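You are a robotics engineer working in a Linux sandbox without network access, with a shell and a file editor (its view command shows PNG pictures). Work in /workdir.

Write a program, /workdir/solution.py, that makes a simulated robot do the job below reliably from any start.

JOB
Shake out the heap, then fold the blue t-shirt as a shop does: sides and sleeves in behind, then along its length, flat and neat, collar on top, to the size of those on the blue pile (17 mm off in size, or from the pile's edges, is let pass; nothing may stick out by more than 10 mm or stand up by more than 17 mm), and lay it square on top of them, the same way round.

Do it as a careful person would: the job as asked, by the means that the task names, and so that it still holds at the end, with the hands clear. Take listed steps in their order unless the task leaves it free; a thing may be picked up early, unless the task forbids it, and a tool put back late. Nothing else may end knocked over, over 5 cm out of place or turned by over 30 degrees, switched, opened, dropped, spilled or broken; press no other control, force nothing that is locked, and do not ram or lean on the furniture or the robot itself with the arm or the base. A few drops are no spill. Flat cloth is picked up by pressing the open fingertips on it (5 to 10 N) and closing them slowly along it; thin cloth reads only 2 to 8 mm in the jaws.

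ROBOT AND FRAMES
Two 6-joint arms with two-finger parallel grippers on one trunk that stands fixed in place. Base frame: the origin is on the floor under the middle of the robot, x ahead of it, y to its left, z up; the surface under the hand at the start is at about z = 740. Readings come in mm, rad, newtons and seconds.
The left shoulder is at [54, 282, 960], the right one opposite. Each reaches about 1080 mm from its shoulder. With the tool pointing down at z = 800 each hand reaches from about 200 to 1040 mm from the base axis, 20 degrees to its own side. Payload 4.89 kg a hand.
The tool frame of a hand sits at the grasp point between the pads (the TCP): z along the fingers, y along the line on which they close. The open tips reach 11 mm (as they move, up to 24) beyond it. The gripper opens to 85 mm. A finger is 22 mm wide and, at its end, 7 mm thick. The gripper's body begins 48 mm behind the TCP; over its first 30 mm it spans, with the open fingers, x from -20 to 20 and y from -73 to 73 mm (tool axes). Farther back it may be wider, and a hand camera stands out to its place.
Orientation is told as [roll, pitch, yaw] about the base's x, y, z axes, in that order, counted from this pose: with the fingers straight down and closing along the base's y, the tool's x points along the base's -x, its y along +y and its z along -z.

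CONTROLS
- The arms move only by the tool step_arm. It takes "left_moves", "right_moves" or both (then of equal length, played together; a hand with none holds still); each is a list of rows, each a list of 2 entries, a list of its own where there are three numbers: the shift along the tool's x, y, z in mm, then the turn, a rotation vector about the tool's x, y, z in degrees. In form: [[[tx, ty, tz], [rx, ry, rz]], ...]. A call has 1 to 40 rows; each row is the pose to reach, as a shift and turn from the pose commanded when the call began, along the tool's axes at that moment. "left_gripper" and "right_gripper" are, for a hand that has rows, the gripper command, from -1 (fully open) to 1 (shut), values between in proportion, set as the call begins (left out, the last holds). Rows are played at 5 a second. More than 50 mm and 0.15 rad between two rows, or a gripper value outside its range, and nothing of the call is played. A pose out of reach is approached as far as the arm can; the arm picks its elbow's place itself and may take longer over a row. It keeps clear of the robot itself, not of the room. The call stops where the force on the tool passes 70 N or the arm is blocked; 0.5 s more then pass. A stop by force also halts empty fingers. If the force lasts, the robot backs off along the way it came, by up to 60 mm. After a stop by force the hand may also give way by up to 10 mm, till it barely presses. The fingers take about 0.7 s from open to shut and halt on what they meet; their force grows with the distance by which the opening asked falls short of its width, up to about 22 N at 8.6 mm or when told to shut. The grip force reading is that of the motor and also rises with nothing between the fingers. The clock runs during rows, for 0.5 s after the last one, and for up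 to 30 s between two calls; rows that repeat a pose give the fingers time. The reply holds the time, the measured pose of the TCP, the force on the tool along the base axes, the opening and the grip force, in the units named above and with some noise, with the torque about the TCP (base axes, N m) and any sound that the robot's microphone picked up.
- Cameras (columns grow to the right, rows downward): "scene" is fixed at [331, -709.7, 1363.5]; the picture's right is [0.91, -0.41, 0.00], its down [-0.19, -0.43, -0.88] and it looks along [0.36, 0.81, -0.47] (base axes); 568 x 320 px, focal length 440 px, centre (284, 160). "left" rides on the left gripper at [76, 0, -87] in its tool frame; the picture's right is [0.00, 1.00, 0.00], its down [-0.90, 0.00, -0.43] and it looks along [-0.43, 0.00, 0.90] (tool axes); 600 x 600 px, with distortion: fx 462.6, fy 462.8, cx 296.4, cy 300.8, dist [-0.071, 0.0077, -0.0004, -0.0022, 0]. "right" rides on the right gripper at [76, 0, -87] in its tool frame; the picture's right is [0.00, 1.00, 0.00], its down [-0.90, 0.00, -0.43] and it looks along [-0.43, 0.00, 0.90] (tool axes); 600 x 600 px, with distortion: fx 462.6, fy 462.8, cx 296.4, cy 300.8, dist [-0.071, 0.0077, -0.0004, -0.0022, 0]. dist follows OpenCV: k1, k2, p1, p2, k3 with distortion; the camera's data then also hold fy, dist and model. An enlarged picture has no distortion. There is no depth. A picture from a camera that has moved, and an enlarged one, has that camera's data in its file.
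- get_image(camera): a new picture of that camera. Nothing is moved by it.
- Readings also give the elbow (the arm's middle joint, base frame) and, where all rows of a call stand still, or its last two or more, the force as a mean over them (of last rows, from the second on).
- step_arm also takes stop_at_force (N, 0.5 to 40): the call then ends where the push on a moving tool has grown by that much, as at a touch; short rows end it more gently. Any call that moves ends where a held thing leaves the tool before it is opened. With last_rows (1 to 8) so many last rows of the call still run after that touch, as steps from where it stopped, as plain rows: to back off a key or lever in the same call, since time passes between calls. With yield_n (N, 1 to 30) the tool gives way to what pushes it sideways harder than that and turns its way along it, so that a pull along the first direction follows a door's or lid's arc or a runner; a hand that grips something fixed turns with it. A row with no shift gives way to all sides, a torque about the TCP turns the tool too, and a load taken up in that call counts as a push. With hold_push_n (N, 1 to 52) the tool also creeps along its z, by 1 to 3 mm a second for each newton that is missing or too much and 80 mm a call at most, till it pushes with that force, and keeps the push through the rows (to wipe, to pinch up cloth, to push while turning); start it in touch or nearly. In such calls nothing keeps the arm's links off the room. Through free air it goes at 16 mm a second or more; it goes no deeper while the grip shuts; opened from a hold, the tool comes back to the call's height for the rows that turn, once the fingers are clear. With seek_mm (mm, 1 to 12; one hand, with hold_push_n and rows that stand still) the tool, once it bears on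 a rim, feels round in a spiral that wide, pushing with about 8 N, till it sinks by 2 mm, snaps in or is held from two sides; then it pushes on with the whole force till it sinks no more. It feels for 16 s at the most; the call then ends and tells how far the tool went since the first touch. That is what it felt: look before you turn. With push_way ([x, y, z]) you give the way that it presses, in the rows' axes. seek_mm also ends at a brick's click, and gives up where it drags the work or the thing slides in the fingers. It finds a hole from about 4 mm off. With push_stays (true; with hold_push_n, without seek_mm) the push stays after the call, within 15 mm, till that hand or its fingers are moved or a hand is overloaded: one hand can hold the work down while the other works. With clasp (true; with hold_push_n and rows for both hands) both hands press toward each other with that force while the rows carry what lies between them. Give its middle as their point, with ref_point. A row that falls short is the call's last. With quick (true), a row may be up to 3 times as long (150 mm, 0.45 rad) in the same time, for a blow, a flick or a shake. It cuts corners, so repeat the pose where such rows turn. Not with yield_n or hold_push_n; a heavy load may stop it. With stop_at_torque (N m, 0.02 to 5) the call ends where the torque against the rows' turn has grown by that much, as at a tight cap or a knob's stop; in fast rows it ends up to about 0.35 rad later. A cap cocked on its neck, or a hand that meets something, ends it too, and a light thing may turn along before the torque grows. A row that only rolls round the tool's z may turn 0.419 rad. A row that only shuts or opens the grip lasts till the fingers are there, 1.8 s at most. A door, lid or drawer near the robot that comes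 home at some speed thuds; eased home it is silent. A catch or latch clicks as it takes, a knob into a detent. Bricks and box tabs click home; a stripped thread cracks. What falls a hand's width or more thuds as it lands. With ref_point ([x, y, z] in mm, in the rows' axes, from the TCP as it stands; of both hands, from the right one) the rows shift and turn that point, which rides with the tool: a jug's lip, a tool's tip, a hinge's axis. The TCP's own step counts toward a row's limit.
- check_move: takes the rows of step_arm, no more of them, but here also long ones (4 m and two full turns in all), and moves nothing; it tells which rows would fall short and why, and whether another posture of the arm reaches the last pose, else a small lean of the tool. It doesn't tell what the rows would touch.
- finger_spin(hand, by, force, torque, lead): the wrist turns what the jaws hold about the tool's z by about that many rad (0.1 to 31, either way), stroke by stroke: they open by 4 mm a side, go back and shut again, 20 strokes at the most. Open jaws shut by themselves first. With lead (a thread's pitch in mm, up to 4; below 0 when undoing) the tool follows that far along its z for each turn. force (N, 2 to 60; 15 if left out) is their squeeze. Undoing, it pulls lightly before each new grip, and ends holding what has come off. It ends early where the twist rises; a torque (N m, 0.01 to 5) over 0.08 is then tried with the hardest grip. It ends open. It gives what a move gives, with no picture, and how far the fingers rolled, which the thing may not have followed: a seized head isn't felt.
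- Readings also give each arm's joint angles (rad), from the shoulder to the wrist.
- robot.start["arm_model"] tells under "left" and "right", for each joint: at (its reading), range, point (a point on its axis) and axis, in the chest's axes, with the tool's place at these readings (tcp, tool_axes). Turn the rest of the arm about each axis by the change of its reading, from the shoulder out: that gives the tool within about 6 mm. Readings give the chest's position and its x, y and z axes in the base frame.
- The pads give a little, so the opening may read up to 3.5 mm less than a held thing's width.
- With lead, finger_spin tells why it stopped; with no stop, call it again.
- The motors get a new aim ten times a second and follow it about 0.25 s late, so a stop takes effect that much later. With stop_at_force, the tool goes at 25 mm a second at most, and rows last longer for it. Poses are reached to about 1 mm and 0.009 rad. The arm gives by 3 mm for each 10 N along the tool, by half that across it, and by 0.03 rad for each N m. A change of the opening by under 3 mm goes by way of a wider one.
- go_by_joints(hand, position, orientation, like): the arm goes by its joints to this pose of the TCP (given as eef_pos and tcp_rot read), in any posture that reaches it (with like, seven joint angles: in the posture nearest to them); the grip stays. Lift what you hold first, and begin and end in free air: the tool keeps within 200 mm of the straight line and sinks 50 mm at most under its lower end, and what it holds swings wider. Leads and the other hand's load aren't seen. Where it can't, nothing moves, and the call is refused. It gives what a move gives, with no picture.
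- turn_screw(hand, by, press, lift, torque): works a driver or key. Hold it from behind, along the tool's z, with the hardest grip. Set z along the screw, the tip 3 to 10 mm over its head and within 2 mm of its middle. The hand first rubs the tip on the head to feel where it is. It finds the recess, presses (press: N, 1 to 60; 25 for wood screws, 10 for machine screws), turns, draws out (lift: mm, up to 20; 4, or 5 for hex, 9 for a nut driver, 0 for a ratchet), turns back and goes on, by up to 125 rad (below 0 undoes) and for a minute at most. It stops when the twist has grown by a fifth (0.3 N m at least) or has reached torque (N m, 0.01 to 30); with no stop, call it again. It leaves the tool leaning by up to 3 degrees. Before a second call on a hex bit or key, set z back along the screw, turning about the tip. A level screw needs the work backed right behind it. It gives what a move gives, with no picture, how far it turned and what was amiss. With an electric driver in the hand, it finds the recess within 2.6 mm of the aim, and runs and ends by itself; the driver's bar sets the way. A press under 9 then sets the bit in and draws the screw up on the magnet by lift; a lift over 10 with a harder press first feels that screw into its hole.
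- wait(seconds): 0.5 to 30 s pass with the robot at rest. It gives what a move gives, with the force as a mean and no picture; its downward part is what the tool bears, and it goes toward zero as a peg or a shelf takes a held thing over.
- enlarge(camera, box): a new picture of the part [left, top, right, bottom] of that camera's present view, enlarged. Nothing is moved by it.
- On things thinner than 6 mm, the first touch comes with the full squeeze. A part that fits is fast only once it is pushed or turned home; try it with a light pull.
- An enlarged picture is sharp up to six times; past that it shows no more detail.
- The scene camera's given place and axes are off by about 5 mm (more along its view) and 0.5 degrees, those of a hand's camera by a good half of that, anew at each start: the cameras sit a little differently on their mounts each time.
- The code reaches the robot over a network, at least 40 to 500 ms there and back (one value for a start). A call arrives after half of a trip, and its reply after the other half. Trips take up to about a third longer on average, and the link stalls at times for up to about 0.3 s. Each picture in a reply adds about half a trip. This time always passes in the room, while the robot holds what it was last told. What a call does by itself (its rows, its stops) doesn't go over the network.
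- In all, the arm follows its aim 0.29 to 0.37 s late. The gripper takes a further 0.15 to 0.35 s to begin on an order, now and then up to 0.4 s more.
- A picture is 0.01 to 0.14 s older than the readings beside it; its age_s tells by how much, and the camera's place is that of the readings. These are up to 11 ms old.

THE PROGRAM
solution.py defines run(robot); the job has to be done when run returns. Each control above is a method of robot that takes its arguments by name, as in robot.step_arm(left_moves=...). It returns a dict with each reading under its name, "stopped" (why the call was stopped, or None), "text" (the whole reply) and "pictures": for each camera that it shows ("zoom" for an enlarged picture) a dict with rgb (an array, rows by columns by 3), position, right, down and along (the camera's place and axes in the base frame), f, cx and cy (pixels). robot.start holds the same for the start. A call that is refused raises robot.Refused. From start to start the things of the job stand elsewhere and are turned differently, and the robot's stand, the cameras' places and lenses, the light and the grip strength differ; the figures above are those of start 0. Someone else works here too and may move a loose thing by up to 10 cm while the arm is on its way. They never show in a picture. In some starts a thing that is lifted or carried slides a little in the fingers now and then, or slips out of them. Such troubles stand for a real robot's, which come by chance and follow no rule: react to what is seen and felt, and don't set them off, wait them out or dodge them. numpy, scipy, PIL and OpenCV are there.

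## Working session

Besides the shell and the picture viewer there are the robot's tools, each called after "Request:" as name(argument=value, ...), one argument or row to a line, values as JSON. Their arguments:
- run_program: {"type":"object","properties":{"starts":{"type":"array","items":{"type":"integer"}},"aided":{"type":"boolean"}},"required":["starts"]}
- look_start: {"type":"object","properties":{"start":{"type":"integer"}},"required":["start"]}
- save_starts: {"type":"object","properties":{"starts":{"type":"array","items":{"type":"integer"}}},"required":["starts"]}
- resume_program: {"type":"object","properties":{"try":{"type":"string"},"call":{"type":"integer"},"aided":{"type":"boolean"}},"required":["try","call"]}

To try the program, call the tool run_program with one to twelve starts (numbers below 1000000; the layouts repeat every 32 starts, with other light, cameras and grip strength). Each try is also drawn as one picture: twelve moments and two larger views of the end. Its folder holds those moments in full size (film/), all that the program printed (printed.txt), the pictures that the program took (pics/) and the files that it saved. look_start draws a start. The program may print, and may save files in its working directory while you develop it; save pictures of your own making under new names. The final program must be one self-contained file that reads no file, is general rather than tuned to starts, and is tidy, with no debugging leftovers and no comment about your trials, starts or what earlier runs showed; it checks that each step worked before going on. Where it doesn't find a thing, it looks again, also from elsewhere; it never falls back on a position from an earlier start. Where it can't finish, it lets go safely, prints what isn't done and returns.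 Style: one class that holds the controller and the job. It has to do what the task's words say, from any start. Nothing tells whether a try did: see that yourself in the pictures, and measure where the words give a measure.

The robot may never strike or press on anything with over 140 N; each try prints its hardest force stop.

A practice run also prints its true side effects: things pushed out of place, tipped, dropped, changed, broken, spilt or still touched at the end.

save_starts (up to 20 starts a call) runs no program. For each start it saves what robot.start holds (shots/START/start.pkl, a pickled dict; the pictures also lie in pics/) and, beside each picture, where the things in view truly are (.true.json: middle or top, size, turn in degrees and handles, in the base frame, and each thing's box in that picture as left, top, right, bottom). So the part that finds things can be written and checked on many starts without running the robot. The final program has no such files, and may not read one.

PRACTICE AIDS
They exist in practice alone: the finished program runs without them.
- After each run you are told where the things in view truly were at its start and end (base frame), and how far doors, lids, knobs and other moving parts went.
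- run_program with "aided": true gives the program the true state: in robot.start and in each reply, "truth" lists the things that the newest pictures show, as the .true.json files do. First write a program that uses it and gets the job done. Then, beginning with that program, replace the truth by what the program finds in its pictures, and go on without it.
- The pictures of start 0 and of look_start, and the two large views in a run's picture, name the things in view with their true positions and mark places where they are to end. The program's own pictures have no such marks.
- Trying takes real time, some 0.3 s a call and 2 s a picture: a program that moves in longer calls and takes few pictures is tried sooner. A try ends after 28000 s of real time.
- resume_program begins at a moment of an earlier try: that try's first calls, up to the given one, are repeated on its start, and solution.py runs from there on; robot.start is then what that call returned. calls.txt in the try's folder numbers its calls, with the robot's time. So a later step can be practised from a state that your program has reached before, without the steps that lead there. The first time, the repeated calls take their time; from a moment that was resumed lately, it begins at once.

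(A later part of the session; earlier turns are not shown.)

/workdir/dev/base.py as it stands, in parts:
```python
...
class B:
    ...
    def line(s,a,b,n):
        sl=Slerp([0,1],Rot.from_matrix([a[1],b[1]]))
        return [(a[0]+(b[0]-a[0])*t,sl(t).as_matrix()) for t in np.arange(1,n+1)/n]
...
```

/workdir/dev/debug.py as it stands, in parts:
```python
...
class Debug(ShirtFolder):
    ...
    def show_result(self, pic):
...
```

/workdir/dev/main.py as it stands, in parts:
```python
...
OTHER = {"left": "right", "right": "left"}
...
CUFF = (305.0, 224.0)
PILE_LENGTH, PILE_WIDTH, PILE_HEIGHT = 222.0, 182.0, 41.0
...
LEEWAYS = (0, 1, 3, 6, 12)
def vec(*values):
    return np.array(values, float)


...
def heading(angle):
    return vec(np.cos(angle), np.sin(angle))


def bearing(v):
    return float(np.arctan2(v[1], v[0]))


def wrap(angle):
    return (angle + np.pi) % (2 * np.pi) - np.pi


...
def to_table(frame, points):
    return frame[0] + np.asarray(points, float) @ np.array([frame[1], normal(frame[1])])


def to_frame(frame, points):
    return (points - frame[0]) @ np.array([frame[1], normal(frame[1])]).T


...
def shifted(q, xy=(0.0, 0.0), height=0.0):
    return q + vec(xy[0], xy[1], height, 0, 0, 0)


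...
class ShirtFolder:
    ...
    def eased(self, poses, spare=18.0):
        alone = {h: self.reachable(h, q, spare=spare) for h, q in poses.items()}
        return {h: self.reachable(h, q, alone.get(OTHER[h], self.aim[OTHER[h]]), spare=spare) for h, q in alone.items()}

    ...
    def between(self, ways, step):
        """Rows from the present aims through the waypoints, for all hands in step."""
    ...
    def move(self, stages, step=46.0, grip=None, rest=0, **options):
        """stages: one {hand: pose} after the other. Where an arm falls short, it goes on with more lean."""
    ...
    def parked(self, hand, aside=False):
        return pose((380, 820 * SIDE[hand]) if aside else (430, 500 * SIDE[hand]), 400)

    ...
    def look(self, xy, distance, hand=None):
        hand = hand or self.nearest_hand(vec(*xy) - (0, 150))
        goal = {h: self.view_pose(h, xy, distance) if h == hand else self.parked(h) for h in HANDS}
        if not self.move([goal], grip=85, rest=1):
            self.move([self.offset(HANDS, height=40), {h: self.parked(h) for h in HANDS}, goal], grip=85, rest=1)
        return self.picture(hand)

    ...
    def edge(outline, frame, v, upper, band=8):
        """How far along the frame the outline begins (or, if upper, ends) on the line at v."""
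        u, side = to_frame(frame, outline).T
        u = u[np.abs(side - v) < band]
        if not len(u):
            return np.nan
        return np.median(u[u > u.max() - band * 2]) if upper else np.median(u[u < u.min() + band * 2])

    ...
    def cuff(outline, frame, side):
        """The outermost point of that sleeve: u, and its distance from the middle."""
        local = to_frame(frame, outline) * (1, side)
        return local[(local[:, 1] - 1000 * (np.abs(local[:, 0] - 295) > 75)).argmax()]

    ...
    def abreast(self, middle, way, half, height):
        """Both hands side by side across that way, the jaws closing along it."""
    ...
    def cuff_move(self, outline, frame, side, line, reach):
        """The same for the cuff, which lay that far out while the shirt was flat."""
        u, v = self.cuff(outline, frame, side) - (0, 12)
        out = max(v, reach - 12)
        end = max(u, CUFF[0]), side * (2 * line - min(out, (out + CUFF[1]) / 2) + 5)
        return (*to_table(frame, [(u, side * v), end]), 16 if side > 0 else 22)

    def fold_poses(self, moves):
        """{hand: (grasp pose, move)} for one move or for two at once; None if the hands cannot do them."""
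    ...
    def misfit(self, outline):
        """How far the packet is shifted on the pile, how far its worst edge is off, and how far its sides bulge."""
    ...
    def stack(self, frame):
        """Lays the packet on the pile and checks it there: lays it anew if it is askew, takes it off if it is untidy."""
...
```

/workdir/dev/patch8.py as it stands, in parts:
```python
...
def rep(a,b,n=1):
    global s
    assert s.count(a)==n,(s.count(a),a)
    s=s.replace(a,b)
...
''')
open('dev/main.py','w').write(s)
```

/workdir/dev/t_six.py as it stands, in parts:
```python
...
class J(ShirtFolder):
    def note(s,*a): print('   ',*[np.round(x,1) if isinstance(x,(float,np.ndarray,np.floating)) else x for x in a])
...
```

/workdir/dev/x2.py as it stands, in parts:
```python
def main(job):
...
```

```bash
cd /workdir && sed -n 840,1254p dev/main.py
```

```text
                    self.open_by_edge(view, outline, targets, self.passing_spot(), 6, short=25)
                    return True
        return False

    def open_by_one_tip(self, view, outline, height=0.0):
        """Takes one corner, shakes the cloth out from it and lays it in a line, that corner to the other side."""
        middle = outline.mean(0)
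        for place, inward, _ in sorted(self.tips(outline), key=lambda tip: -tip[2] - self.random.uniform(0, 0.15)):
            hand = "right" if place[1] > middle[1] else "left"
            target = self.grasp_pose(hand, place, normal(inward), 0.0, slack=1.2, height=height)
            if target is not None:
                if self.pinch({hand: target}, view, 40, aside=True):
                    self.carry(self.hoist([hand], middle, 540))
                    self.put_down()
                return
        raise RuntimeError("the shirt lies out of reach")

    def edge_poses(self, frame, places, inward, slack, height=0.0):
        """Grasp poses for two places of an edge across the frame; set deeper in the cloth where there is no room."""
        for deeper in (0, 18):
            points = to_table(frame, np.array(places) + (inward * deeper, 0))
            if not np.isfinite(points).all():
                break
            points = points[np.argsort(-points[:, 1])]
            across = unit(points[0] - points[1])
            targets = self.grasp_poses(points, [normal(across)] * 2, slack, height) if across[1] > 0.35 else None
            if targets:
                return targets
        return None

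    def open_by_edge(self, view, outline, targets, spot, level, short=0.0):
        """Takes two places of the hem or the shoulders (at u = level), shakes the shirt and lays it in the spot."""
        if not self.pinch(targets, view):
            return
        way, span = spot[1] * np.sign(level - LENGTH / 2), self.span()
        end, hang = to_table(spot, (level, 0)), max(level, LENGTH - level) - 6
        top = self.abreast(end - way * (hang - 50), way, span / 2 - 2, hang + 75)
        self.laid_in = (to_table(spot, (short, 0)), spot[1])
        if not (self.carry(self.hoist(HANDS, outline.mean(0), hang + 75) + [top]) and self.tauten(span + 30, 6)
                and self.shake(HANDS) and self.drape(end, way, hang, short, hem_first=level > LENGTH / 2)):
            self.put_down()

    def open_by_hem(self, view, outline, frame):
        """Opens the shirt by its hem, taken as near to the corners as there is room."""
        for pair in sorted(product((145, 120, 95), (-145, -120, -95)), key=lambda pair: pair[1] - pair[0]):
            targets = self.edge_poses(frame, [(self.edge(outline, frame, v, False) + 6, v) for v in pair], 1, 0.9)
            if targets:
                self.note("hem at", pair)  #DBG
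                self.open_by_edge(view, outline, targets, self.passing_spot(), 6, short=25)
                return True
        return False

    def shoulder(self, outline, frame, side):
        """Where to pinch that shoulder: as far out as its seam lies open; by the collar if it is folded in."""
        seam_u, seam_v = np.array(YOKE[1::-1] + SLEEVE[:1:-1]).T
        for v in range(145, 100, -10):
            u = self.edge(outline, frame, side * v, True)
            if u > np.interp(v, seam_v, seam_u) - (22 if v > 120 else 55):
                return min(u - 6, 392), side * v
        return self.edge(outline, frame, side * 62, True), side * 62

    def open_by_shoulders(self, view, outline, frame, places, height=0.0):
        self.note("shoulders", np.array(places).ravel())  #DBG
        targets = self.edge_poses(frame, places, -1, 1.2, height)
        if targets:
            self.open_by_edge(view, outline, targets, self.folding_spot(), np.mean(places, 0)[0])
        return bool(targets)

    def unfold(self, view, outline, frame, height=0.0):
        """Takes a folded shirt on both sides of its collar and lets it fall open."""
        ends = [self.edge(outline, frame, v, True) for v in (66, -66)]
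        frame = (to_table(frame, (np.mean(ends) + 10 - LENGTH, 0)), frame[1])
        places = [(self.edge(outline, frame, v, True) - 14, v) for v in (66, -66)]
        if not self.open_by_shoulders(view, outline, frame, places, height) and height:
            self.open_by_one_tip(view, outline, height)

    def open_sleeves(self, view, outline, frame):
        """Draws both cuffs out along the table if a sleeve lies tucked in; False where that is not called for."""
        cuffs = {side: self.cuff(outline, frame, side) for side in sorted((1, -1), key=lambda s: -s * frame[1][0])}
        if to_frame(frame, outline)[:, 0].max() < 400 or not any(175 < v < 230 for _, v in cuffs.values()):
            return False
        places = [self.within(outline, to_table(frame, (u, side * v))) for side, (u, v) in cuffs.items()]
        targets = self.grasp_poses(places, [frame[1]] * 2, 0.9) if abs(frame[1][0]) > 0.5 else None
        self.note("cuffs", np.ravel(list(cuffs.values())), bool(targets))  #DBG
        if targets and self.pinch(targets, view, 32):
            ends = [to_table(frame, (u + np.clip(312 - u, -25, 35), side * max(v - 8, 236 * (v > 172))))
                    for side, (u, v) in cuffs.items()]
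            across = unit(ends[0] - ends[1])
            if self.carry([self.offset(HANDS, height=18)]):
                self.carry([self.eased({h: pose(end, 22, targets[h][3]) for h, end in zip(HANDS, ends)})], stop_at_force=3)
                self.log("drawn")  #DBG
                self.carry([{h: shifted(self.aim[h], -8 * SIDE[h] * across, -10) for h in HANDS}])
            self.release(HANDS, 24)
        return bool(targets)

    def lies_ready(self, outline, frame, tries):
        """Whether the open shirt is fit to be folded; a little less is asked after each try."""
        sleeve, body = self.flaws(outline, frame)
        clear = sample(self.room, to_table(frame, mirrored(BODY))).min() > -12
        return clear and frame[1][0] < -0.85 and sleeve > 4000 - 700 * tries and body < 13 + 2 * tries

    def next_step(self, view, outline, frame, yoke, steps):
        """Does the step that opens the shirt best, and names it. frame and yoke are None where not made out."""
        last, lays = steps[-1], [step for step in steps if step != "sleeves"]
        shoulders = yoke and [self.shoulder(outline, yoke, side) for side in (1, -1)]
        bare = yoke and min(abs(v) for _, v in shoulders) > 120 and lays[-2:] != ["shoulders"] * 2
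        if frame and last != "sleeves" and steps[-6:].count("sleeves") < 2 and self.open_sleeves(view, outline, frame):
            return "sleeves"
        if yoke and (bare or last in ("hem", "sleeves")) and self.open_by_shoulders(view, outline, yoke, shoulders):
            return "shoulders"
        if frame and lays[-3:] != ["hem"] * 3 and self.open_by_hem(view, outline, frame):
            return "hem"
        if yoke and last != "cuffs" and self.open_by_cuffs(view, outline, yoke):
            return "cuffs"
        if last not in ("none", "hem") and self.open_by_corners(view, outline):
            return "hem"
        if lays[-3:] != ["tips"] * 3 and self.open_by_tips(view, outline, vary=last != "none"):
            return "tips"
        self.open_by_one_tip(view, outline)
        return "one tip"

    def shake_out(self):
        """Spreads the shirt face down, collar near and sleeves open; gives its view, outline and frame."""
        steps, tries = ["none"], 0
        while len(steps) < 25:
            view, outline = self.find_shirt(650 if len(steps) > 1 or self.laid_in else 450)
            state, frame = self.recognise(outline)
            face_up = self.is_print(view, region(outline)).sum() > 800
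            if not frame and not face_up and self.laid_in and steps[-1] in ("hem", "sleeves", "shoulders"):
                frame = self.as_laid(outline)
                self.note("as laid", bool(frame))  #DBG
            guess = frame or self.laid_in
            yoke = self.find_yoke(outline, guess) if guess and (state == "flat" or not face_up) else None
            if state == "flat" and not face_up and steps[-1] not in ("hem", "sleeves"):
                if self.lies_ready(outline, frame, tries):
                    return view, outline, self.toward_neck(outline, frame)
                tries += 1
            if frame and not yoke and (state == "flat" or steps[-1] == "sleeves"):
                yoke = (to_table(frame, (min(to_frame(frame, outline)[:, 0].max() - LENGTH, 0), 0)), frame[1])
            if state == "flat" and abs(frame[1][0]) > 0.5 and face_up != (frame[1][0] > 0):
                self.open_by_one_tip(view, outline)
                steps.append("one tip")
            else:
                steps.append(self.next_step(view, outline, frame, yoke, steps))
            self.log("step " + steps[-1])  #DBG
        raise RuntimeError("the shirt would not lie flat")

    # ---------------------------------------------------------------- folding

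    def corner_move(self, outline, frame, side, line):
        """(start, end, landing height) that fold the corner of the hem in along that line."""
        u = np.nan_to_num(self.edge(outline, frame, side * 135, False)) + 14
        local = to_frame(frame, outline) * (1, side)
        v = local[np.abs(local[:, 0] - u - 18) < 18, 1].max(initial=100) - 7
        return (*to_table(frame, [(u, side * v), (u + 2, side * (2 * line - v + 5))]), 14)

    def cuff_move(self, outline, frame, side, line, reach):
        """The same for the cuff, which lay that far out while the shirt was flat."""
        u, v = self.cuff(outline, frame, side) - (0, 12)
        out = max(v, reach - 12)
        end = max(u, CUFF[0]), side * (2 * line - min(out, (out + CUFF[1]) / 2) + 5)
        return (*to_table(frame, [(u, side * v), end]), 16 if side > 0 else 22)

    def fold_poses(self, moves):
        """{hand: (grasp pose, move)} for one move or for two at once; None if the hands cannot do them."""
        if len(moves) == 1:
            start, end, _ = moves[0]
            hand = self.nearest_hand(start, end)
            target = self.grasp_pose(hand, start, end - start, 0.0, slack=0.9)
            return None if target is None else {hand: (target, moves[0])}
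        cuff, corner = moves
        moves = [corner, cuff] if cuff[0][1] + cuff[1][1] < -100 else [cuff, corner]
        targets = self.grasp_poses([start for start, _, _ in moves], [end - start for start, end, _ in moves], 0.6)
        ends = self.eased({h: pose(end, 0) for h, (_, end, _) in zip(HANDS, moves)})
        if not targets or any(np.linalg.norm(q[4:]) > 0.95 for q in ends.values()):
            return None
        return {h: (targets[h], move) for h, move in zip(HANDS, moves)}

    def turn_over(self, view, plan):
        """Pinches an edge of the cloth and carries it over in an arc; False if it could not be taken."""
        inward = plan and unit(sum(end - start for _, (start, end, _) in plan.values()))
        if not plan or not self.pinch({h: target for h, (target, _) in plan.items()}, view, 30, inward=inward):
            return False
        ways = {h: (self.aim[h][:2], end - self.aim[h][:2], landing, target[3]) for h, (target, (_, end, landing)) in plan.items()}
        arc = [self.eased({h: pose(start + way * share, 2 + np.linalg.norm(way) * rise + (landing - 2) * settle, yaw)
                           for h, (start, way, landing, yaw) in ways.items()})
               for share, rise, settle in ((0.1, 0.25, 0), (0.28, 0.42, 0), (0.5, 0.485, 0), (0.72, 0.4, 0.3), (0.9, 0.2, 0.8), (1, 0, 1))]
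        arc[-1] = {h: shifted(q, height=14 * np.sin(np.linalg.norm(q[4:]))) for h, q in arc[-1].items()}
        self.carry(arc, step=30, rest=1)
        self.log("over")  #DBG
        self.release(list(plan), 18, 26 * inward)
        return True

    def fold_side(self, view, outline, frame, side, line):
        """Folds a side in along the line (its distance at the STATIONS); gives the new view and outline, or None.

        Both hands take cuff and corner at once where they reach; else one takes the corner first.
        """
        corner, reach = self.corner_move(outline, frame, side, line[0]), self.cuff(outline, frame, side)[1]
        plan = self.fold_poses([self.cuff_move(outline, frame, side, line[1], reach), corner]) if side < 0 else None
        if not plan:
            if not self.turn_over(view, self.fold_poses([corner])):
                return None
            view, outline = self.find_shirt(600, 6)
            plan = self.fold_poses([self.cuff_move(outline, frame, side, line[1], reach)])
        return self.find_shirt(600, 6) if self.turn_over(view, plan) else None

    def profile(self, outline, frame, last=400):  #DBG
        u, v = to_frame(frame, outline).T  #DBG
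        rows = [v[np.abs(u - a) < 5] for a in range(15, last, 40)]  #DBG
        self.note("profile", np.array([r.max() if len(r) else 0 for r in rows]).round(), np.array([r.min() if len(r) else 0 for r in rows]).round())  #DBG

    def fold_sides(self, view, outline, frame):
        """Folds both sides and sleeves in; gives the strip's view, outline and frame, or None if it is not neat."""
        self.laid_in = frame
        seen = self.fold_side(view, outline, frame, 1, FIRST_FOLD)
        if not seen:
            return None
        first, stray = self.border(seen[1], frame, 1, 375)
        self.note("first side", first, stray)  #DBG
        self.profile(seen[1], frame)  #DBG
        if np.abs(first - FOLDS_APART / 2).max() < 18 + self.leeway and stray < 13 + self.leeway:
            seen = self.fold_side(*seen, frame, -1, FOLDS_APART - first) or self.find_shirt()
            self.profile(seen[1], frame)  #DBG
            strip, widths, stray = self.centred(seen[1], frame, 375)
            self.note("widths", widths, stray)  #DBG
            if (np.abs(widths - STRIP_WIDTH) < vec(20, 15) + self.leeway).all() and stray < 13 + self.leeway:
                self.laid_in = strip
                return (*seen, strip)
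        self.unfold(*seen, frame)
        return None

    def fold_length(self, view, outline, frame):
        """Carries the hem over to the shoulders with both hands; gives the fold's frame, or None.

        The hem first goes straight up, which draws the collar out to where both arms have room.
        """
        targets = self.edge_poses(frame, [(self.edge(outline, frame, v, False) + 8, v) for v in (65, -65)], 1, 0.3, 2)
        if not targets or not self.pinch(targets, view, 38):
            self.unfold(*self.find_shirt(), frame)
            return None
        neck = to_frame(frame, outline)[:, 0].max()
        flap = {h: neck - PACKET_LENGTH - to_frame(frame, q[:2])[0] for h, q in targets.items()}

        def arc(*stages):
            return [self.eased({h: shifted(q, frame[1] * (share * flap[h] + onward), z) for h, q in targets.items()})
                    for share, onward, z in stages]

        if not self.carry(arc((0, 5, 50), (0, 0, 165), (0.3, 0, 165), (0.65, 0, 160), (1.1, 0, 120)), step=30, rest=1):
            self.release(HANDS)
            return None
        seen = [to_frame(frame, o) for h in HANDS for o in outlines(self.is_blue(self.top_view(self.picture(h), 6, False)), 1500)]
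        drawn = np.clip(neck - max((o[np.abs(o[:, 1]) < 80, 0].max(initial=0) for o in seen), default=0), 30, 130)
        self.note("hem fold", list(flap.values()), neck, "drawn", drawn, [neck - o[np.abs(o[:, 1]) < 80, 0].max(initial=0) for o in seen])  #DBG
        self.carry(arc((2, -drawn - 68, 78), (2, -drawn - 46, 43), (2, -drawn - 30, 22)), step=25, rest=1)
        self.log("hem over")  #DBG
        self.release(HANDS, 20, 24 * frame[1])
        self.seen_at = to_table(frame, (neck - drawn - PACKET_LENGTH / 2, 0))
        return to_table(frame, (neck - drawn - PACKET_LENGTH, 0)), frame[1]

    # ---------------------------------------------------------------- stacking

    def measure_pile(self, hand):
        for _ in range(3):
            piles = self.pile_in(self.top_view(self.look(self.pile[0], 420, hand), PILE_HEIGHT - 3))
            piles = [pile for pile in piles if np.linalg.norm(pile[0] - self.pile[0]) < 40]
            if piles:
                self.pile = piles[0]
                self.note("pile", self.pile[0], np.degrees(bearing(self.pile[1])))  #DBG
                return
            self.find_pile()
        raise RuntimeError("the blue pile is not to be seen")

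    def measure_packet(self, hand, frame):
        """The packet's view, its frame, the places to pinch its fold and its length; None if it is not neat."""
        pic = self.look(to_table(frame, (PACKET_LENGTH / 2, 0)), 420, hand)
        view = self.top_view(pic, 12)
        outline = self.on_table(self.chart(pic, view, 12))
        if outline is None:
            return None
        self.show_view(view, outline)  #DBG
        fold = np.nan_to_num(np.median([self.edge(outline, frame, v, False) for v in range(-60, 61, 15)]), nan=99)
        frame, _, stray = self.centred(outline, (to_table(frame, (fold, 0)), frame[1]), 170)
        u, v = to_frame(frame, outline).T
        length = min(PACKET_LENGTH - fold, u.max())
        filled = cv2.contourArea(np.float32(outline)) / (np.ptp(u) * np.ptp(v))
        self.note("packet", length, PACKET_LENGTH - fold, u.max(), "width", np.ptp(v), stray, filled)  #DBG
        self.profile(outline, frame, 220)  #DBG
        errors = length - PACKET_LENGTH, u.max() - length - 8, np.ptp(v) - PILE_WIDTH - 5, stray
        if np.abs(errors).max() > 30 or filled < 0.72:
            return None
        return view, frame, [(self.edge(outline, frame, v, False) + 10, v) for v in (66, -66)], length

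    def follow_pile(self, hand):
        """With the packet hanging over it, looks whether the pile has been moved."""
        for pile in self.pile_in(self.top_view(self.picture(hand), PILE_HEIGHT - 3, fingers_open=False)):
            self.note("pile under the hands", to_frame(self.pile, pile[0]), np.degrees(wrap(bearing(pile[1]) - bearing(self.pile[1]))))  #DBG
            if 15 < np.linalg.norm(pile[0] - self.pile[0]) < 130:
                self.pile = pile

    def transfer(self, hand, frame, length, height):
        """Lifts the packet, held by its fold, and draws it over the pile so that it lands face up."""
        half, end = self.span() / 2 + 1, 18 - length / 2

        def over(*stages):
            return [self.abreast(to_table(self.pile, (u, 0)), -self.pile[1], half, z) for u, z in stages]

        rise = [self.abreast(to_table(frame, (u, 0)), frame[1], half, z) for u, z in ((35, 80 + height), (110, 185 + height), (150, 295))]
        self.laid_in = None
        done = self.carry(rise + over((120, 295)), step=35, rest=1)
        if done:
            self.follow_pile(hand)
            done = self.carry(over((165, 285), (160, 235), (70, 205), (0, 150), (end + 45, 92), (end + 20, 70), (end, 60)), step=22, rest=1)
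        if not done and self.holding():
            self.put_down()
            return False
        self.log("on pile")  #DBG
        self.release(HANDS, 30)
        return done or not self.fell_on_table(hand)

    def pat(self, hand):
        """Presses the packet down with the open fingertips where the sleeves lie under it."""
        for u, opening in ((48, 85), (22, 85), (-4, 85), (35, 38), (8, 38)):
            over = pose(to_table(self.pile, (u, 0)), PILE_HEIGHT + 42, bearing(self.pile[1]))
            if not self.move([{hand: over}], grip=opening):
                return
            self.move([{hand: shifted(over, height=-50)}], step=8, stop_at_force=8)
            self.log("pat")  #DBG
            self.move([{hand: over}])

    def fell_on_table(self, hand):
        pic = self.look((self.pile[0] + self.seen_at) / 2, 720, hand)
        outline = self.on_table(self.chart(pic, self.top_view(pic, 4), 4))
        if outline is not None:
            self.seen_at = outline.mean(0)
        return outline is not None

    def misfit(self, outline):
        """How far the packet is shifted on the pile, how far its worst edge is off, and how far its sides bulge."""
        u, v = to_frame(self.pile, outline).T
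        near = np.nan_to_num(np.median([self.edge(outline, self.pile, line, False) for line in range(-60, 61, 15)]))
        sides = [np.array([np.max(side * v[np.abs(u - station) < 8], initial=0) for station in np.linspace(near + 22, u.max() - 26, 12)])
                 for side in (1, -1)]
        half = vec(PILE_LENGTH, PILE_WIDTH) / 2
        over, under = vec(u.max(), np.median(sides[0])) - half, vec(-near, np.median(sides[1])) - half
        bulge = max((side - np.linspace(side[0], side[-1], len(side))).max() for side in sides)
        self.note("RESULT edges", over, under, "bulge", bulge, "proud", (np.abs([u, v]).max(1) - half).max())  #DBG
        return np.maximum(over, 0) - np.maximum(under, 0), (np.abs([u, v]).max(1) - half).max(), bulge

    def stack(self, frame):
        """Lays the packet on the pile and checks it there: lays it anew if it is askew, takes it off if it is untidy."""
        hand = self.nearest_hand(frame[0], to_table(self.pile, (150, 0)))
        self.measure_pile(hand)
        packet = self.measure_packet(hand, frame)
        if not packet:
            return False
        view, frame, places, length = packet
        for height in (0, PILE_HEIGHT, PILE_HEIGHT):
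            targets = self.edge_poses(frame, places, 1, 0.0, height + 8)
            if not targets or not self.pinch(targets, view, 46):
                if height:
                    continue
                return False
            if not self.transfer(hand, frame, length, height):
                return False
            self.show_result(self.look(self.pile[0], 420, hand))  #DBG
            self.pat(hand)
            pic = self.look(self.pile[0], 420, hand)
            self.show_result(pic)  #DBG
            view = self.top_view(pic, PILE_HEIGHT + 17)
            outline = min(outlines(self.is_blue(view), 20000), key=lambda o: np.linalg.norm(o.mean(0) - self.pile[0]), default=None)
            if outline is None:
                return False
            printed = self.pile_in(self.top_view(pic, PILE_HEIGHT + 24))
            if not printed:
                self.open_by_one_tip(view, outline, PILE_HEIGHT)
                return False
            shift, proud, bulge = self.misfit(outline)
            turn = wrap(bearing(printed[0][1]) - bearing(self.pile[1]))
            self.note("RESULT misfit", shift, np.degrees(turn), proud, bulge)  #DBG
            axis = heading(bearing(self.pile[1]) + turn * (abs(turn) > 0.12))
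            frame, places = (to_table(self.pile, shift) - axis * PILE_LENGTH / 2, axis), [(10, 66), (10, -66)]
            if bulge > 13 + self.leeway or abs(to_frame(frame, printed[0][0])[1]) > 22 + self.leeway:
                break
            if np.abs(shift).max() < 13 and abs(turn) < 0.09 + self.leeway / 100 and proud < 14 + self.leeway:
                return True
        if self.leeway == LEEWAYS[-1]:
            raise RuntimeError("the shirt lies on the pile, but not as neatly as the others")
        self.unfold(view, outline, frame, PILE_HEIGHT + 8)
        return False

    # ---------------------------------------------------------------- the job

    def fold_and_stack(self):
        self.find_pile()
        for self.leeway in LEEWAYS:
            strip = self.fold_sides(*self.shake_out())
            fold = strip and self.fold_length(*strip)
            if fold and self.stack(fold):
                return
            self.log("step again")  #DBG
        raise RuntimeError("the shirt would not fold neatly")

    def run(self):
        try:
            self.fold_and_stack()
        except (RuntimeError, self.robot.Refused) as trouble:
            print(f"The job is not done: {trouble}.")
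            if self.holding():
                self.put_down()
        self.move([{h: self.parked(h) for h in HANDS}], grip=85)


def run(robot):
    ShirtFolder(robot).run()
```

```bash
cd /workdir && cat dev/debug.py; cat dev/x2.py; cat dev/sum.sh; cat dev/res.py
```

```text
import sys, time, traceback
sys.stdout = open("log.txt", "w", buffering=1)


class Tap:
    """Passes calls on and keeps the newest truth."""
    def __init__(self, robot):
        self._r = robot; self.start = robot.start; self.Refused = robot.Refused; self.truth = {}; self.calls = 0
        self.keep(robot.start)
    def keep(self, reply):
        for t in reply.get("truth", []) or []:
            self.truth[t["name"] + (str(round(t["centre"][2] / 21)) if t["name"].startswith("folded") else "")] = t
        return reply
    def __getattr__(self, name):
        def call(**k):
            self.calls += 1
            return self.keep(getattr(self._r, name)(**k))
        return call


class Debug(ShirtFolder):
    def __init__(self, robot):
        self.t0 = time.time(); self.shots = 0
        super().__init__(Tap(robot))
    def note(self, *a):
        print("   ", *[np.round(x, 2) if isinstance(x, (float, np.floating, np.ndarray, list)) else x for x in a])
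    def log(self, tag):
        s = self.state
        print(f"[{s['time_s']:.0f}s r{time.time() - self.t0:.0f} c{self.robot.calls}] {tag}",
              *[f"{h[0]}:{np.round(self.measured(h)[:3] - [0, 0, TABLE]).astype(int).tolist()} L{np.linalg.norm(self.aim[h][4:]):.2f} F{s[h + '_ft_force']} w{s[h + '_grip_width']} g{s[h + '_finger_force']}" for h in HANDS])
    def heard(self, short):
        if short:
            extra = [l for l in self.state["text"].split("\n") if not l.startswith(("left_", "right_", "chest", "time", "left j", "right j", "stops so"))]
            if "changed by as much" in str(self.state["stopped"]): return
            print("    SHORT c", self.robot.calls, self.state["stopped"], str(extra)[:300] if not self.state["stopped"] else "")
    def hanging(self):
        if not self.robot.truth or self.laid_in is None or self.shots > 6: return
        self.robot.get_image(camera="scene"); t = self.robot.truth.get("blue t-shirt")
        print("    hanging z", [round(p[2] - TABLE) for p in t["own_corners"]], round(t["neck"][2] - TABLE), "hand", round(self.aim["left"][2] - TABLE), "size", t.get("size"), "top", t["top_z"] - TABLE)
    def shirt(self):
        t = self.robot.truth.get("blue t-shirt")
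        if t:
            print("    truth top", t["top_z"] - TABLE, "open", t["lies_open"], "c", t["centre"], "own", np.array(t["own_corners"]).astype(int).tolist(), "neck", t["neck"])
    def show_view(self, view, outline):
        self.shots += 1
        c = cells((outline.min(0) + outline.max(0)) / 2)
        im = cv2.copyMakeBorder(view[..., ::-1], 300, 300, 300, 300, 0)[c[0]:c[0] + 600, c[1]:c[1] + 600].copy()
        if len(outline) < 200:
            for p in cells(outline) - c + 300: im[p[0], p[1]] = (0, 255, 255)
        cv2.imwrite(f"top{self.shots:02d}.png", im)
        print("    view", self.shots, "c", self.robot.calls, "origin", (c - 300 + MAP_ORIGIN).tolist())
        self.shirt()
    def show_survey(self, views, free):
        im = np.where(views[1] > 0, views[1], views[0])[..., ::-1].copy()
        im[free == 0] //= 2
        shirt = mirrored(BODY + SLEEVE + YOKE)
        self.spots = {"collar near": self.folding_spot(), "collar far": self.passing_spot(), "open": self.open_spot()}
        for k, col in (("collar near", (0, 255, 255)), ("collar far", (0, 255, 0))):
            cv2.polylines(im, [cells(to_table(self.spots[k], shirt))[:, ::-1].copy()], 1, col, 2)
        cv2.polylines(im, [cells(to_table(self.spots["open"], mirrored([(0, 190), (260, 245), (385, 245)])))[:, ::-1].copy()], 1, (255, 0, 255), 2)
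        cv2.polylines(im, [cells(to_table(self.pile, mirrored([(-114, 94), (114, 94), (130, 0)])))[:, ::-1].copy()], 1, (0, 0, 255), 2)
        cv2.imwrite(f"survey{self.shots:02d}.png", im[50:850:2, 200:1800:2])
        self.note("survey pile", self.pile[0], np.degrees(bearing(self.pile[1])), "shirt", self.seen_at, {k: (v[0].tolist(), round(np.degrees(bearing(v[1])))) for k, v in self.spots.items()})
        for k, t in self.robot.truth.items():
            if k.startswith("folded"): self.note("   true", t["centre"], t["yaw"] + 90)
    def show_result(self, pic):
        view = self.top_view(pic, PILE_HEIGHT + 14)
        self.show_view(view, to_table(self.pile, dotted(mirrored([(-114, 0), (-114, 94), (114, 94), (114, 0)]))))
        o = min(outlines(self.is_blue(view), 20000), key=lambda o: np.linalg.norm(o.mean(0) - self.pile[0]))
        u, v = to_frame(self.pile, o).T
        f = lambda a: np.round(a).astype(int).tolist()
        print("    RESULT left", f([v[np.abs(u - a) < 12].max() for a in range(-96, 97, 32)]), "right", f([v[np.abs(u - a) < 12].min() for a in range(-96, 97, 32)]),
              "near", f([u[np.abs(v - a) < 15].min() for a in range(-70, 71, 35)]), "far", f([u[np.abs(v - a) < 15].max() for a in range(-70, 71, 35)]))
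        for fr in self.pile_in(self.top_view(pic, PILE_HEIGHT + 22)):
            self.note("RESULT print", to_frame(self.pile, fr[0]), np.degrees(wrap(bearing(fr[1]) - bearing(self.pile[1]))))
        t, p = self.robot.truth.get("blue t-shirt"), self.robot.truth.get("folded blue t-shirt37")
        if t and p:
            fr = (vec(*p["centre"][:2]), heading(np.radians(p["yaw"] + 90)))
            print("    RESULT true top", t["top_z"] - 781, "corners", f(to_frame(fr, np.array(t["corners"])[:, :2])), "own", f(to_frame(fr, np.array(t["own_corners"])[:, :2])),
                  "neck", f(to_frame(fr, vec(*t["neck"][:2]))), "pile est", f(to_frame(fr, self.pile[0])), round(np.degrees(wrap(bearing(self.pile[1]) - bearing(fr[1]))), 1))
    def finale(self):
        hand = self.nearest_hand(self.pile[0])
        print("    finale from c", self.robot.calls)
        for dy in (-45, 45):
            q = self.view_pose(hand, self.pile[0], 400)
            self.move([{hand: shifted(q, (0, dy))}], grip=85, rest=2); self.picture(hand)
        self.move([{hand: pose(to_table(self.pile, (210, 0)), 130, 0, (-0.8, 0))}], grip=85, rest=2); self.picture(hand)
        self.move([{h: self.parked(h) for h in HANDS}], grip=85)
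        self.robot.get_image(camera="scene")
        self.shirt()
        for k, t in self.robot.truth.items():
            if "blue" in k: print("   ", k, t["centre"], t.get("size"), t.get("yaw"))


def run(robot):
    job = Debug(robot)
    try:
        main(job)
    except Exception:
        traceback.print_exc(file=sys.stdout)
    job.log("end")
def main(job):
    job.pile = (vec(400, -50), vec(1, 0))
    order = ORDER[:]
    def state(tag):
        job.robot.get_image(camera="right"); job.shirt(); job.log(tag)
    def unhook(hands):
        state("caught")
        way = order.pop(0) if order else "none"
        if way == "flick":
            low, high = job.offset(hands, height=-70), job.offset(hands, height=70)
            job.play({h: [high[h], low[h], high[h], low[h], high[h], job.aim[h], job.aim[h]] for h in hands}, 85, quick=True)
        if way == "jaws":
            job.stay(hands, 1, grip=0); job.stay(hands, 1, grip=85)
        if way == "wipe":
            q = {h: pose(job.aim[h][:2] + (-60, -130), 0, 0) for h in hands}
            job.move([{h: shifted(q[h], height=z) for h in hands} for z in (100, 10)], step=[46, 15], grip=50)
            job.stay(hands, 3, hold_push_n=5)
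            job.play({h: [shifted(job.aim[h], (-d, 0)) for d in (10, 20, 30, 40, 50)] for h in hands}, hold_push_n=5)
            job.move([job.offset(hands, height=60)])
        job.log("after " + way)
    job.unhook = unhook
    job.come_free(HANDS_)
    state("free?")
# sum.sh run starts...
r=$1; shift
for s in "$@"; do f=runs/${r}_start$s/log.txt; echo "== $s $(grep VARIANT $f)"; grep -E "step |RESULT (true|misfit)|SHORT|Error|put down|first side|widths|packet|not folded" $f | sed -E 's/ l:\[.*//; s/ own .* neck/ neck/; s/ pile est.*//' | cut -c1-150 | sed -E "s/ corners .* neck/ neck/" | tr '\n' ';' | sed -E 's/  +/ /g; s/\[([0-9]+)s r[0-9]+ c([0-9]+)\] step/ \1s c\2/g; s/\.([0-9])[0-9]+/.\1/g'; echo; done
import re,cv2,numpy as np,sys
run=sys.argv[1]; size=int(sys.argv[2]); rows=[]
for s in sys.argv[3:]:
    L=open(f'runs/{run}_start{s}/log.txt').read().split('\n')
    last=None;sel=[];flat=None
    for i,l in enumerate(L):
        m=re.match(r'\s+view (\d+)',l)
        if m: last=int(m.group(1))
        if l.strip().startswith('sleeves ['): flat=last
        if l.strip().startswith('widths'): sel=[flat,last]
        if l.strip().startswith('packet'): sel.append(last)
        if 'RESULT misfit' in l: sel.append(last); break
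    row=[]
    for n,k in enumerate(sel[:4]):
        im=cv2.imread(f'runs/{run}_start{s}/top{k:02d}.png'); h=(280,240,160,150)[n]
        im=cv2.resize(im[300-h:300+h,300-h:300+h],(size,size),interpolation=cv2.INTER_AREA if 2*h>size else cv2.INTER_CUBIC)
        c=size//2; im=np.uint8(np.clip(im*(150/np.median(im[c-40:c+40,c-40:c+40,0])),0,255))
        cv2.putText(im,f'{s}:{k}',(3,14),0,0.5,(0,255,255),1); row.append(im)
    rows.append(np.vstack(row+[np.zeros((size,size,3),'u1')]*(4-len(row))))
cv2.imwrite('view/m.png',np.hstack(rows))
```

```bash
cd /workdir && python3 - <<'EOF'
s=open('dev/patch8.py').read()
s=s.replace("open('dev/main.py','w').write(s)\n","")
s+='''
rep("np.array([88.0, 101.0]), np.array([170.0, 190.0]), np.array([167.0, 186.0])","np.array([86.0, 98.0]), np.array([166.0, 186.0]), np.array([165.0, 182.0])")
rep("self.abreast(end, way, half, 10 if free","self.abreast(end, way, half - 3, 10 if free")
between("    def cuff_move(","    def fold_poses(",\'\'\'    def cuff_move(self, outline, frame, side, line, reach, deeper=0):
        """The same for the cuff, which lay that far out while the shirt was flat."""
        u, v = self.cuff(outline, frame, side) - (0, 12)
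        out = max(v, reach - 12)
        end = max(u, CUFF[0]), side * (2 * line - min(out, (out + CUFF[1]) / 2) + 5 + deeper)
        return (*to_table(frame, [(u, side * (v - deeper)), end]), 16 if side > 0 else 22)

\'\'\')
rep("""            plan = self.fold_poses([self.cuff_move(outline, frame, side, line[1], reach)])
""","""            plans = (self.fold_poses([self.cuff_move(outline, frame, side, line[1], reach, deeper)]) for deeper in (0, 15, 30))
            plan = next(filter(None, plans), None)
""")
rep("""            return [self.eased({h: shifted(q, frame[1] * (share * flap[h] + onward), z) for h, q in targets.items()})
                    for share, onward, z in stages]
""","""            return [self.eased({h: shifted(q, to_table((0, frame[1]), (share * flap[h] + onward, 2 * share)), z)
                                for h, q in targets.items()}) for share, onward, z in stages]
""")
rep("self.abreast(to_table(self.pile, (u, 0)), -self.pile[1], half, z)","self.abreast(to_table(self.pile, (u, DRIFT * (u - end))), -self.pile[1], half, z)")
rep("PACKET_LENGTH = 217.0\\n","PACKET_LENGTH = 217.0\\n# Its layers are not alike on both sides, so it trails a little aslant when it is drawn onto the pile.\\nDRIFT = 0.016\\n")
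rep(\'\'\'lie under it."""
\'\'\',\'\'\'lie under it."""
        self.move([{OTHER[hand]: self.parked(OTHER[hand])}])
\'\'\')
rep("            self.show_result(self.look(self.pile[0], 420, hand))  #DBG\\n","")
between("    def misfit(","    def stack(",\'\'\'    def misfit(self, outline):
        """How far the packet is shifted on the pile, and by how much its outline exceeds what is neat."""
        u, v = to_frame(self.pile, outline).T
        near = np.nan_to_num(np.median([self.edge(outline, self.pile, line, False) for line in range(-60, 61, 15)]))
        stations = np.linspace(near + 22, u.max() - 26, 12)
        sides = np.array([[np.max(side * v[np.abs(u - station) < 8], initial=0) for station in stations] for side in (1, -1)])
        half, (left, right) = vec(PILE_LENGTH, PILE_WIDTH) / 2, np.median(sides, 1)
        over, under = vec(u.max(), left) - half, vec(-near, right) - half
        bulge, proud = (sides.max(1) - (left, right)).max(), (np.abs([u, v]).max(1) - half).max()
        self.note("RESULT edges", over, under, "bulge", bulge, "proud", proud, "width", left + right)  #DBG
        return np.maximum(over, 0) - np.maximum(under, 0), max(bulge - 10, proud - 16, (over + under).max() - 18)

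\'\'\')
between("            shift, proud, bulge = self.misfit(outline)","        if self.leeway == LEEWAYS[-1]:",\'\'\'            shift, excess = self.misfit(outline)
            turn = wrap(bearing(printed[0][1]) - bearing(self.pile[1]))
            axis = heading(bearing(self.pile[1]) + turn * (abs(turn) > 0.12))
            frame, places = (to_table(self.pile, shift) - axis * PILE_LENGTH / 2, axis), [(10, 66), (10, -66)]
            self.note("RESULT misfit", shift, np.degrees(turn), "excess", excess, "collar", to_frame(frame, printed[0][0])[1])  #DBG
            if abs(to_frame(frame, printed[0][0])[1]) > 22 + self.leeway:
                break
            if np.abs(shift).max() < 15 and abs(turn) < 0.09 + self.leeway / 100:
                if excess < self.leeway:
                    return True
                break
\'\'\')
open('dev/main.py','w').write(s)
'''
open('dev/patch8.py','w').write(s)
EOF
python3 dev/patch8.py && python3 -m py_compile dev/main.py && diff dev/main_v8.py dev/main.py | head -150; sed -n 150,175p runs/027_start160/calls.txt | cut -c1-200; grep -n "c1[56][0-9]" runs/027_start160/log.txt | cut -c1-220
```

```text
31a32,33
> # Its layers are not alike on both sides, so it trails a little aslant when it is drawn onto the pile.
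> DRIFT = 0.016
34c36
< FIRST_FOLD, FOLDS_APART, STRIP_WIDTH = np.array([88.0, 101.0]), np.array([170.0, 190.0]), np.array([167.0, 186.0])
---
> FIRST_FOLD, FOLDS_APART, STRIP_WIDTH = np.array([86.0, 98.0]), np.array([166.0, 186.0]), np.array([165.0, 182.0])
689a692,713
>         self.come_free(hands)
> 
>     def clings(self, hand):
>         """Whether cloth shows at the open fingertips."""
>         blue = self.is_blue(self.picture(hand)["rgb"])[335:470]
>         self.note("clings", hand, blue[:, 60:200].sum(), blue[:, -200:-60].sum())  #DBG
>         return max(blue[:, 60:200].sum(), blue[:, -200:-60].sum()) > 400
> 
>     def come_free(self, hands):
>         """Raises the open fingers till they show against the room beyond the table, and shakes off cloth that clings."""
>         x, y = np.mean([self.aim[h][:2] for h in hands], 0)
>         half = np.clip(self.span() / 2 - 20, 105, 200) * (len(hands) - 1)
>         raised = {h: pose((np.clip(x, 500, 600), y + SIDE[h] * half), 260, 0, (0.6, 0)) for h in hands}
>         for _ in range(4):
>             self.move([raised], grip=85)
>             caught = [h for h in hands if self.clings(h)]
>             if not caught:
>                 return
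>             self.unhook(caught)
> 
>     def unhook(self, hands):
>         pass
739c763
<         if not self.carry(stages + [self.abreast(end, way, half, 10 if free or way[0] < 0 else 45)], step=[30, 40, 46, 46, 25]):
---
>         if not self.carry(stages + [self.abreast(end, way, half - 3, 10 if free or way[0] < 0 else 45)], step=[30, 40, 46, 46, 25]):
974c998
<     def cuff_move(self, outline, frame, side, line, reach):
---
>     def cuff_move(self, outline, frame, side, line, reach, deeper=0):
978,979c1002,1003
<         end = max(u, CUFF[0]), side * (2 * line - min(out, (out + CUFF[1]) / 2) + 5)
<         return (*to_table(frame, [(u, side * v), end]), 16 if side > 0 else 22)
---
>         end = max(u, CUFF[0]), side * (2 * line - min(out, (out + CUFF[1]) / 2) + 5 + deeper)
>         return (*to_table(frame, [(u, side * (v - deeper)), end]), 16 if side > 0 else 22)
1022c1046,1047
<             plan = self.fold_poses([self.cuff_move(outline, frame, side, line[1], reach)])
---
>             plans = (self.fold_poses([self.cuff_move(outline, frame, side, line[1], reach, deeper)]) for deeper in (0, 15, 30))
>             plan = next(filter(None, plans), None)
1063,1064c1088,1089
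<             return [self.eased({h: shifted(q, frame[1] * (share * flap[h] + onward), z) for h, q in targets.items()})
<                     for share, onward, z in stages]
---
>             return [self.eased({h: shifted(q, to_table((0, frame[1]), (share * flap[h] + onward, 2 * share)), z)
>                                 for h, q in targets.items()}) for share, onward, z in stages]
1123c1148
<             return [self.abreast(to_table(self.pile, (u, 0)), -self.pile[1], half, z) for u, z in stages]
---
>             return [self.abreast(to_table(self.pile, (u, DRIFT * (u - end))), -self.pile[1], half, z) for u, z in stages]
1139a1165
>         self.move([{OTHER[hand]: self.parked(OTHER[hand])}])
1156c1182
<         """How far the packet is shifted on the pile, how far its worst edge is off, and how far its sides bulge."""
---
>         """How far the packet is shifted on the pile, and by how much its outline exceeds what is neat."""
1159,1165c1185,1191
<         sides = [np.array([np.max(side * v[np.abs(u - station) < 8], initial=0) for station in np.linspace(near + 22, u.max() - 26, 12)])
<                  for side in (1, -1)]
<         half = vec(PILE_LENGTH, PILE_WIDTH) / 2
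<         over, under = vec(u.max(), np.median(sides[0])) - half, vec(-near, np.median(sides[1])) - half
<         bulge = max((side - np.linspace(side[0], side[-1], len(side))).max() for side in sides)
<         self.note("RESULT edges", over, under, "bulge", bulge, "proud", (np.abs([u, v]).max(1) - half).max())  #DBG
<         return np.maximum(over, 0) - np.maximum(under, 0), (np.abs([u, v]).max(1) - half).max(), bulge
---
>         stations = np.linspace(near + 22, u.max() - 26, 12)
>         sides = np.array([[np.max(side * v[np.abs(u - station) < 8], initial=0) for station in stations] for side in (1, -1)])
>         half, (left, right) = vec(PILE_LENGTH, PILE_WIDTH) / 2, np.median(sides, 1)
>         over, under = vec(u.max(), left) - half, vec(-near, right) - half
>         bulge, proud = (sides.max(1) - (left, right)).max(), (np.abs([u, v]).max(1) - half).max()
>         self.note("RESULT edges", over, under, "bulge", bulge, "proud", proud, "width", left + right)  #DBG
>         return np.maximum(over, 0) - np.maximum(under, 0), max(bulge - 10, proud - 16, (over + under).max() - 18)
1183d1208
<             self.show_result(self.look(self.pile[0], 420, hand))  #DBG
1195c1220
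<             shift, proud, bulge = self.misfit(outline)
---
>             shift, excess = self.misfit(outline)
1197d1221
<             self.note("RESULT misfit", shift, np.degrees(turn), proud, bulge)  #DBG
1200c1224,1229
<             if bulge > 13 + self.leeway or abs(to_frame(frame, printed[0][0])[1]) > 22 + self.leeway:
---
>             self.note("RESULT misfit", shift, np.degrees(turn), "excess", excess, "collar", to_frame(frame, printed[0][0])[1])  #DBG
>             if abs(to_frame(frame, printed[0][0])[1]) > 22 + self.leeway:
>                 break
>             if np.abs(shift).max() < 15 and abs(turn) < 0.09 + self.leeway / 100:
>                 if excess < self.leeway:
>                     return True
1202,1203d1230
<             if np.abs(shift).max() < 13 and abs(turn) < 0.09 + self.leeway / 100 and proud < 14 + self.leeway:
<                 return True
150 334.9 s step_arm
151 335.1 s get_image
152 338.4 s step_arm
153 338.6 s get_image
154 340.9 s step_arm
155 342.1 s step_arm
156 343.4 s step_arm
157 345.0 s step_arm
158 347.2 s step_arm
159 348.7 s step_arm
160 350.9 s step_arm
161 353.8 s step_arm
162 353.9 s get_image
163 356.2 s step_arm
164 356.3 s get_image
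165 358.2 s step_arm
166 358.4 s get_image
167 362.1 s step_arm
168 362.3 s get_image
169 365.6 s step_arm
170 365.7 s get_image
171 367.8 s step_arm
172 367.9 s get_image
173 372.1 s step_arm
174 375.2 s step_arm
175 375.3 s get_image
104:[343s r3615 c156] slid l:[428, 497, 398] L0.00 F[0.8, -0.1, 1.2] w30.6 g0.1 r:[636, -262, 1] L0.01 F[0.8, 1.8, 3.9] w30.8 g0.1
105:[345s r3634 c157] pinched l:[428, 497, 398] L0.00 F[0.4, 0.0, -0.1] w30.6 g0.1 r:[636, -262, 2] L0.01 F[0.1, -0.4, 5.5] w1.1 g40.2
106:[347s r3653 c158] over l:[428, 497, 398] L0.00 F[1.0, 0.1, -0.1] w30.6 g0.1 r:[659, -363, 12] L0.00 F[-1.4, -0.2, 0.4] w0.3 g35.8
```

```bash
cd /workdir && sed -i 's/# Its layers are not alike on both sides, so it trails a little aslant when it is drawn onto the pile./# It trails a little to one side as it is drawn onto the pile./' dev/patch8.py && python3 dev/patch8.py && (cat dev/main.py dev/debug.py dev/x2.py; echo 'ORDER=["flick","jaws","wipe"]; HANDS_=["right"]') > solution.py && python3 -m py_compile solution.py
```

```text
(no output)
```

Request:
resume_program(
  try="runs/027_start160",
  call=160,
  aided=true,
)

```text
start 160: the program ran to its end; ended at 363 s after 12 calls; force stops 0; side effects: none; picture: runs/029_start160/film.png
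truly, at the start (base frame, mm): blue t-shirt middle [725.0, -27.0, 768.0], its own corners (two of the hem, then the upper outer ends) [[663.0, -6.0, 742.0], [687.0, -94.0, 742.0], [716.0, -123.0, 741.0], [686.0, 58.0, 741.0]], the middle of its top edge [824.0, -53.0, 742.0], 20% lying open; three-legged press stand middle [588.0, 325.0, 787.0], turned -90.0 degrees; leaflet middle [833.0, 325.0, 873.0], turned -90.0 degrees; steel piston middle [659.0, 180.0, 755.0], turned 90.0 degrees; brass press cap middle [574.0, 175.0, 757.0], turned 90.0 degrees; red tea towel middle [809.0, -341.0, 760.0], its own corners [[735.0, -352.0, 741.0], [830.0, -455.0, 741.0], [864.0, -275.0, 767.0], [818.0, -196.0, 741.0]], 19% lying open; press crank middle [484.0, 176.0, 765.0], turned -90.0 degrees; threaded spindle middle [394.0, 200.0, 796.0], turned 90.0 degrees; wide-holed die middle [394.0, 279.0, 763.0], turned 90.0 degrees; wooden die board middle [394.0, 325.0, 758.0], turned -90.0 degrees; folded blue t-shirt middle [406.0, -86.0, 771.0], turned -83.0 degrees; yellow napkin middle [803.0, -626.0, 760.0], its own corners [[786.0, -558.0, 741.0], [846.0, -655.0, 741.0], [844.0, -715.0, 741.0], [718.0, -603.0, 741.0]], 23% lying open; folded blue t-shirt middle [418.0, -76.0, 750.0], turned -85.0 degrees
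truly, at the end (base frame, mm): blue t-shirt middle [524.0, -429.0, 751.0], its own corners (two of the hem, then the upper outer ends) [[699.0, -283.0, 742.0], [676.0, -423.0, 742.0], [458.0, -412.0, 754.0], [544.0, -312.0, 741.0]], the middle of its top edge [340.0, -445.0, 742.0], 47% lying open; red tea towel middle [810.0, -341.0, 760.0], its own corners [[735.0, -352.0, 741.0], [830.0, -455.0, 741.0], [865.0, -274.0, 767.0], [818.0, -196.0, 741.0]], 19% lying open; yellow napkin middle [803.0, -626.0, 760.0], its own corners [[786.0, -558.0, 741.0], [846.0, -655.0, 741.0], [844.0, -715.0, 741.0], [718.0, -603.0, 741.0]], 23% lying open; folded blue t-shirt middle [409.0, -75.0, 771.0], turned -83.0 degrees; three-legged press stand middle [588.0, 325.0, 787.0], turned -90.0 degrees; folded blue t-shirt middle [419.0, -74.0, 750.0], turned -86.0 degrees
```

```bash
cd /workdir; cat runs/029_start160/log.txt | cut -c1-260; ls runs/029_start160/pics; python3 - <<'EOF'
import cv2,glob,numpy as np
fs=sorted(glob.glob('runs/029_start160/pics/*right.png'))[-6:]
cv2.imwrite('view/m.png',np.hstack([cv2.resize(cv2.imread(f),(330,330),interpolation=cv2.INTER_AREA) for f in fs]))
print(fs)
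EOF
```

```text
    clings right 1792 0
    truth top 283.0 open 0.44 c [483.0, -446.0, 788.0] own [[611, -437, 1014], [681, -512, 742], [409, -414, 759], [472, -283, 741]] neck [298.0, -457.0, 742.0]
[353s r27 c3] caught l:[428, 497, 398] L0.00 F[-1.4, -0.3, -0.2] w30.5 g0.0 r:[600, -389, 260] L0.60 F[-0.6, 0.3, -0.1] w85.1 g0.0
[356s r48 c4] after flick l:[428, 497, 398] L0.00 F[0.1, -0.2, -0.2] w30.5 g0.0 r:[602, -388, 257] L0.60 F[-0.2, 0.7, -0.5] w85.1 g0.0
    clings right 3200 0
    truth top 280.0 open 0.39 c [515.0, -444.0, 781.0] own [[613, -433, 1012], [675, -423, 742], [458, -412, 754], [544, -312, 741]] neck [340.0, -446.0, 742.0]
[357s r58 c7] caught l:[428, 497, 398] L0.00 F[-0.4, 0.0, 0.0] w30.5 g0.1 r:[601, -388, 257] L0.60 F[0.1, -0.6, 0.6] w85.1 g0.0
[362s r82 c9] after jaws l:[428, 497, 398] L0.00 F[-0.1, 1.3, 0.2] w30.5 g0.1 r:[601, -388, 257] L0.60 F[-0.2, 0.1, -0.2] w85.1 g0.2
    clings right 0 0
    truth top 48.0 open 0.47 c [524.0, -429.0, 751.0] own [[699, -283, 742], [676, -423, 742], [458, -412, 754], [544, -312, 741]] neck [340.0, -445.0, 742.0]
[363s r86 c12] free? l:[428, 497, 398] L0.00 F[0.6, -0.6, -0.8] w30.5 g0.1 r:[601, -388, 257] L0.60 F[0.4, -0.7, 0.3] w85.1 g0.0
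[363s r86 c12] end l:[428, 497, 398] L0.00 F[0.6, -0.6, -0.8] w30.5 g0.1 r:[601, -388, 257] L0.60 F[0.4, -0.7, 0.3] w85.1 g0.0
198_right.json
198_right.png
199_right.json
199_right.png
202_right.json
202_right.png
203_right.json
203_right.png
208_right.json
208_right.png
209_right.json
209_right.png
['runs/029_start160/pics/198_right.png', 'runs/029_start160/pics/199_right.png', 'runs/029_start160/pics/202_right.png', 'runs/029_start160/pics/203_right.png', 'runs/029_start160/pics/208_right.png', 'runs/029_start160/pics/209_right.png']
```

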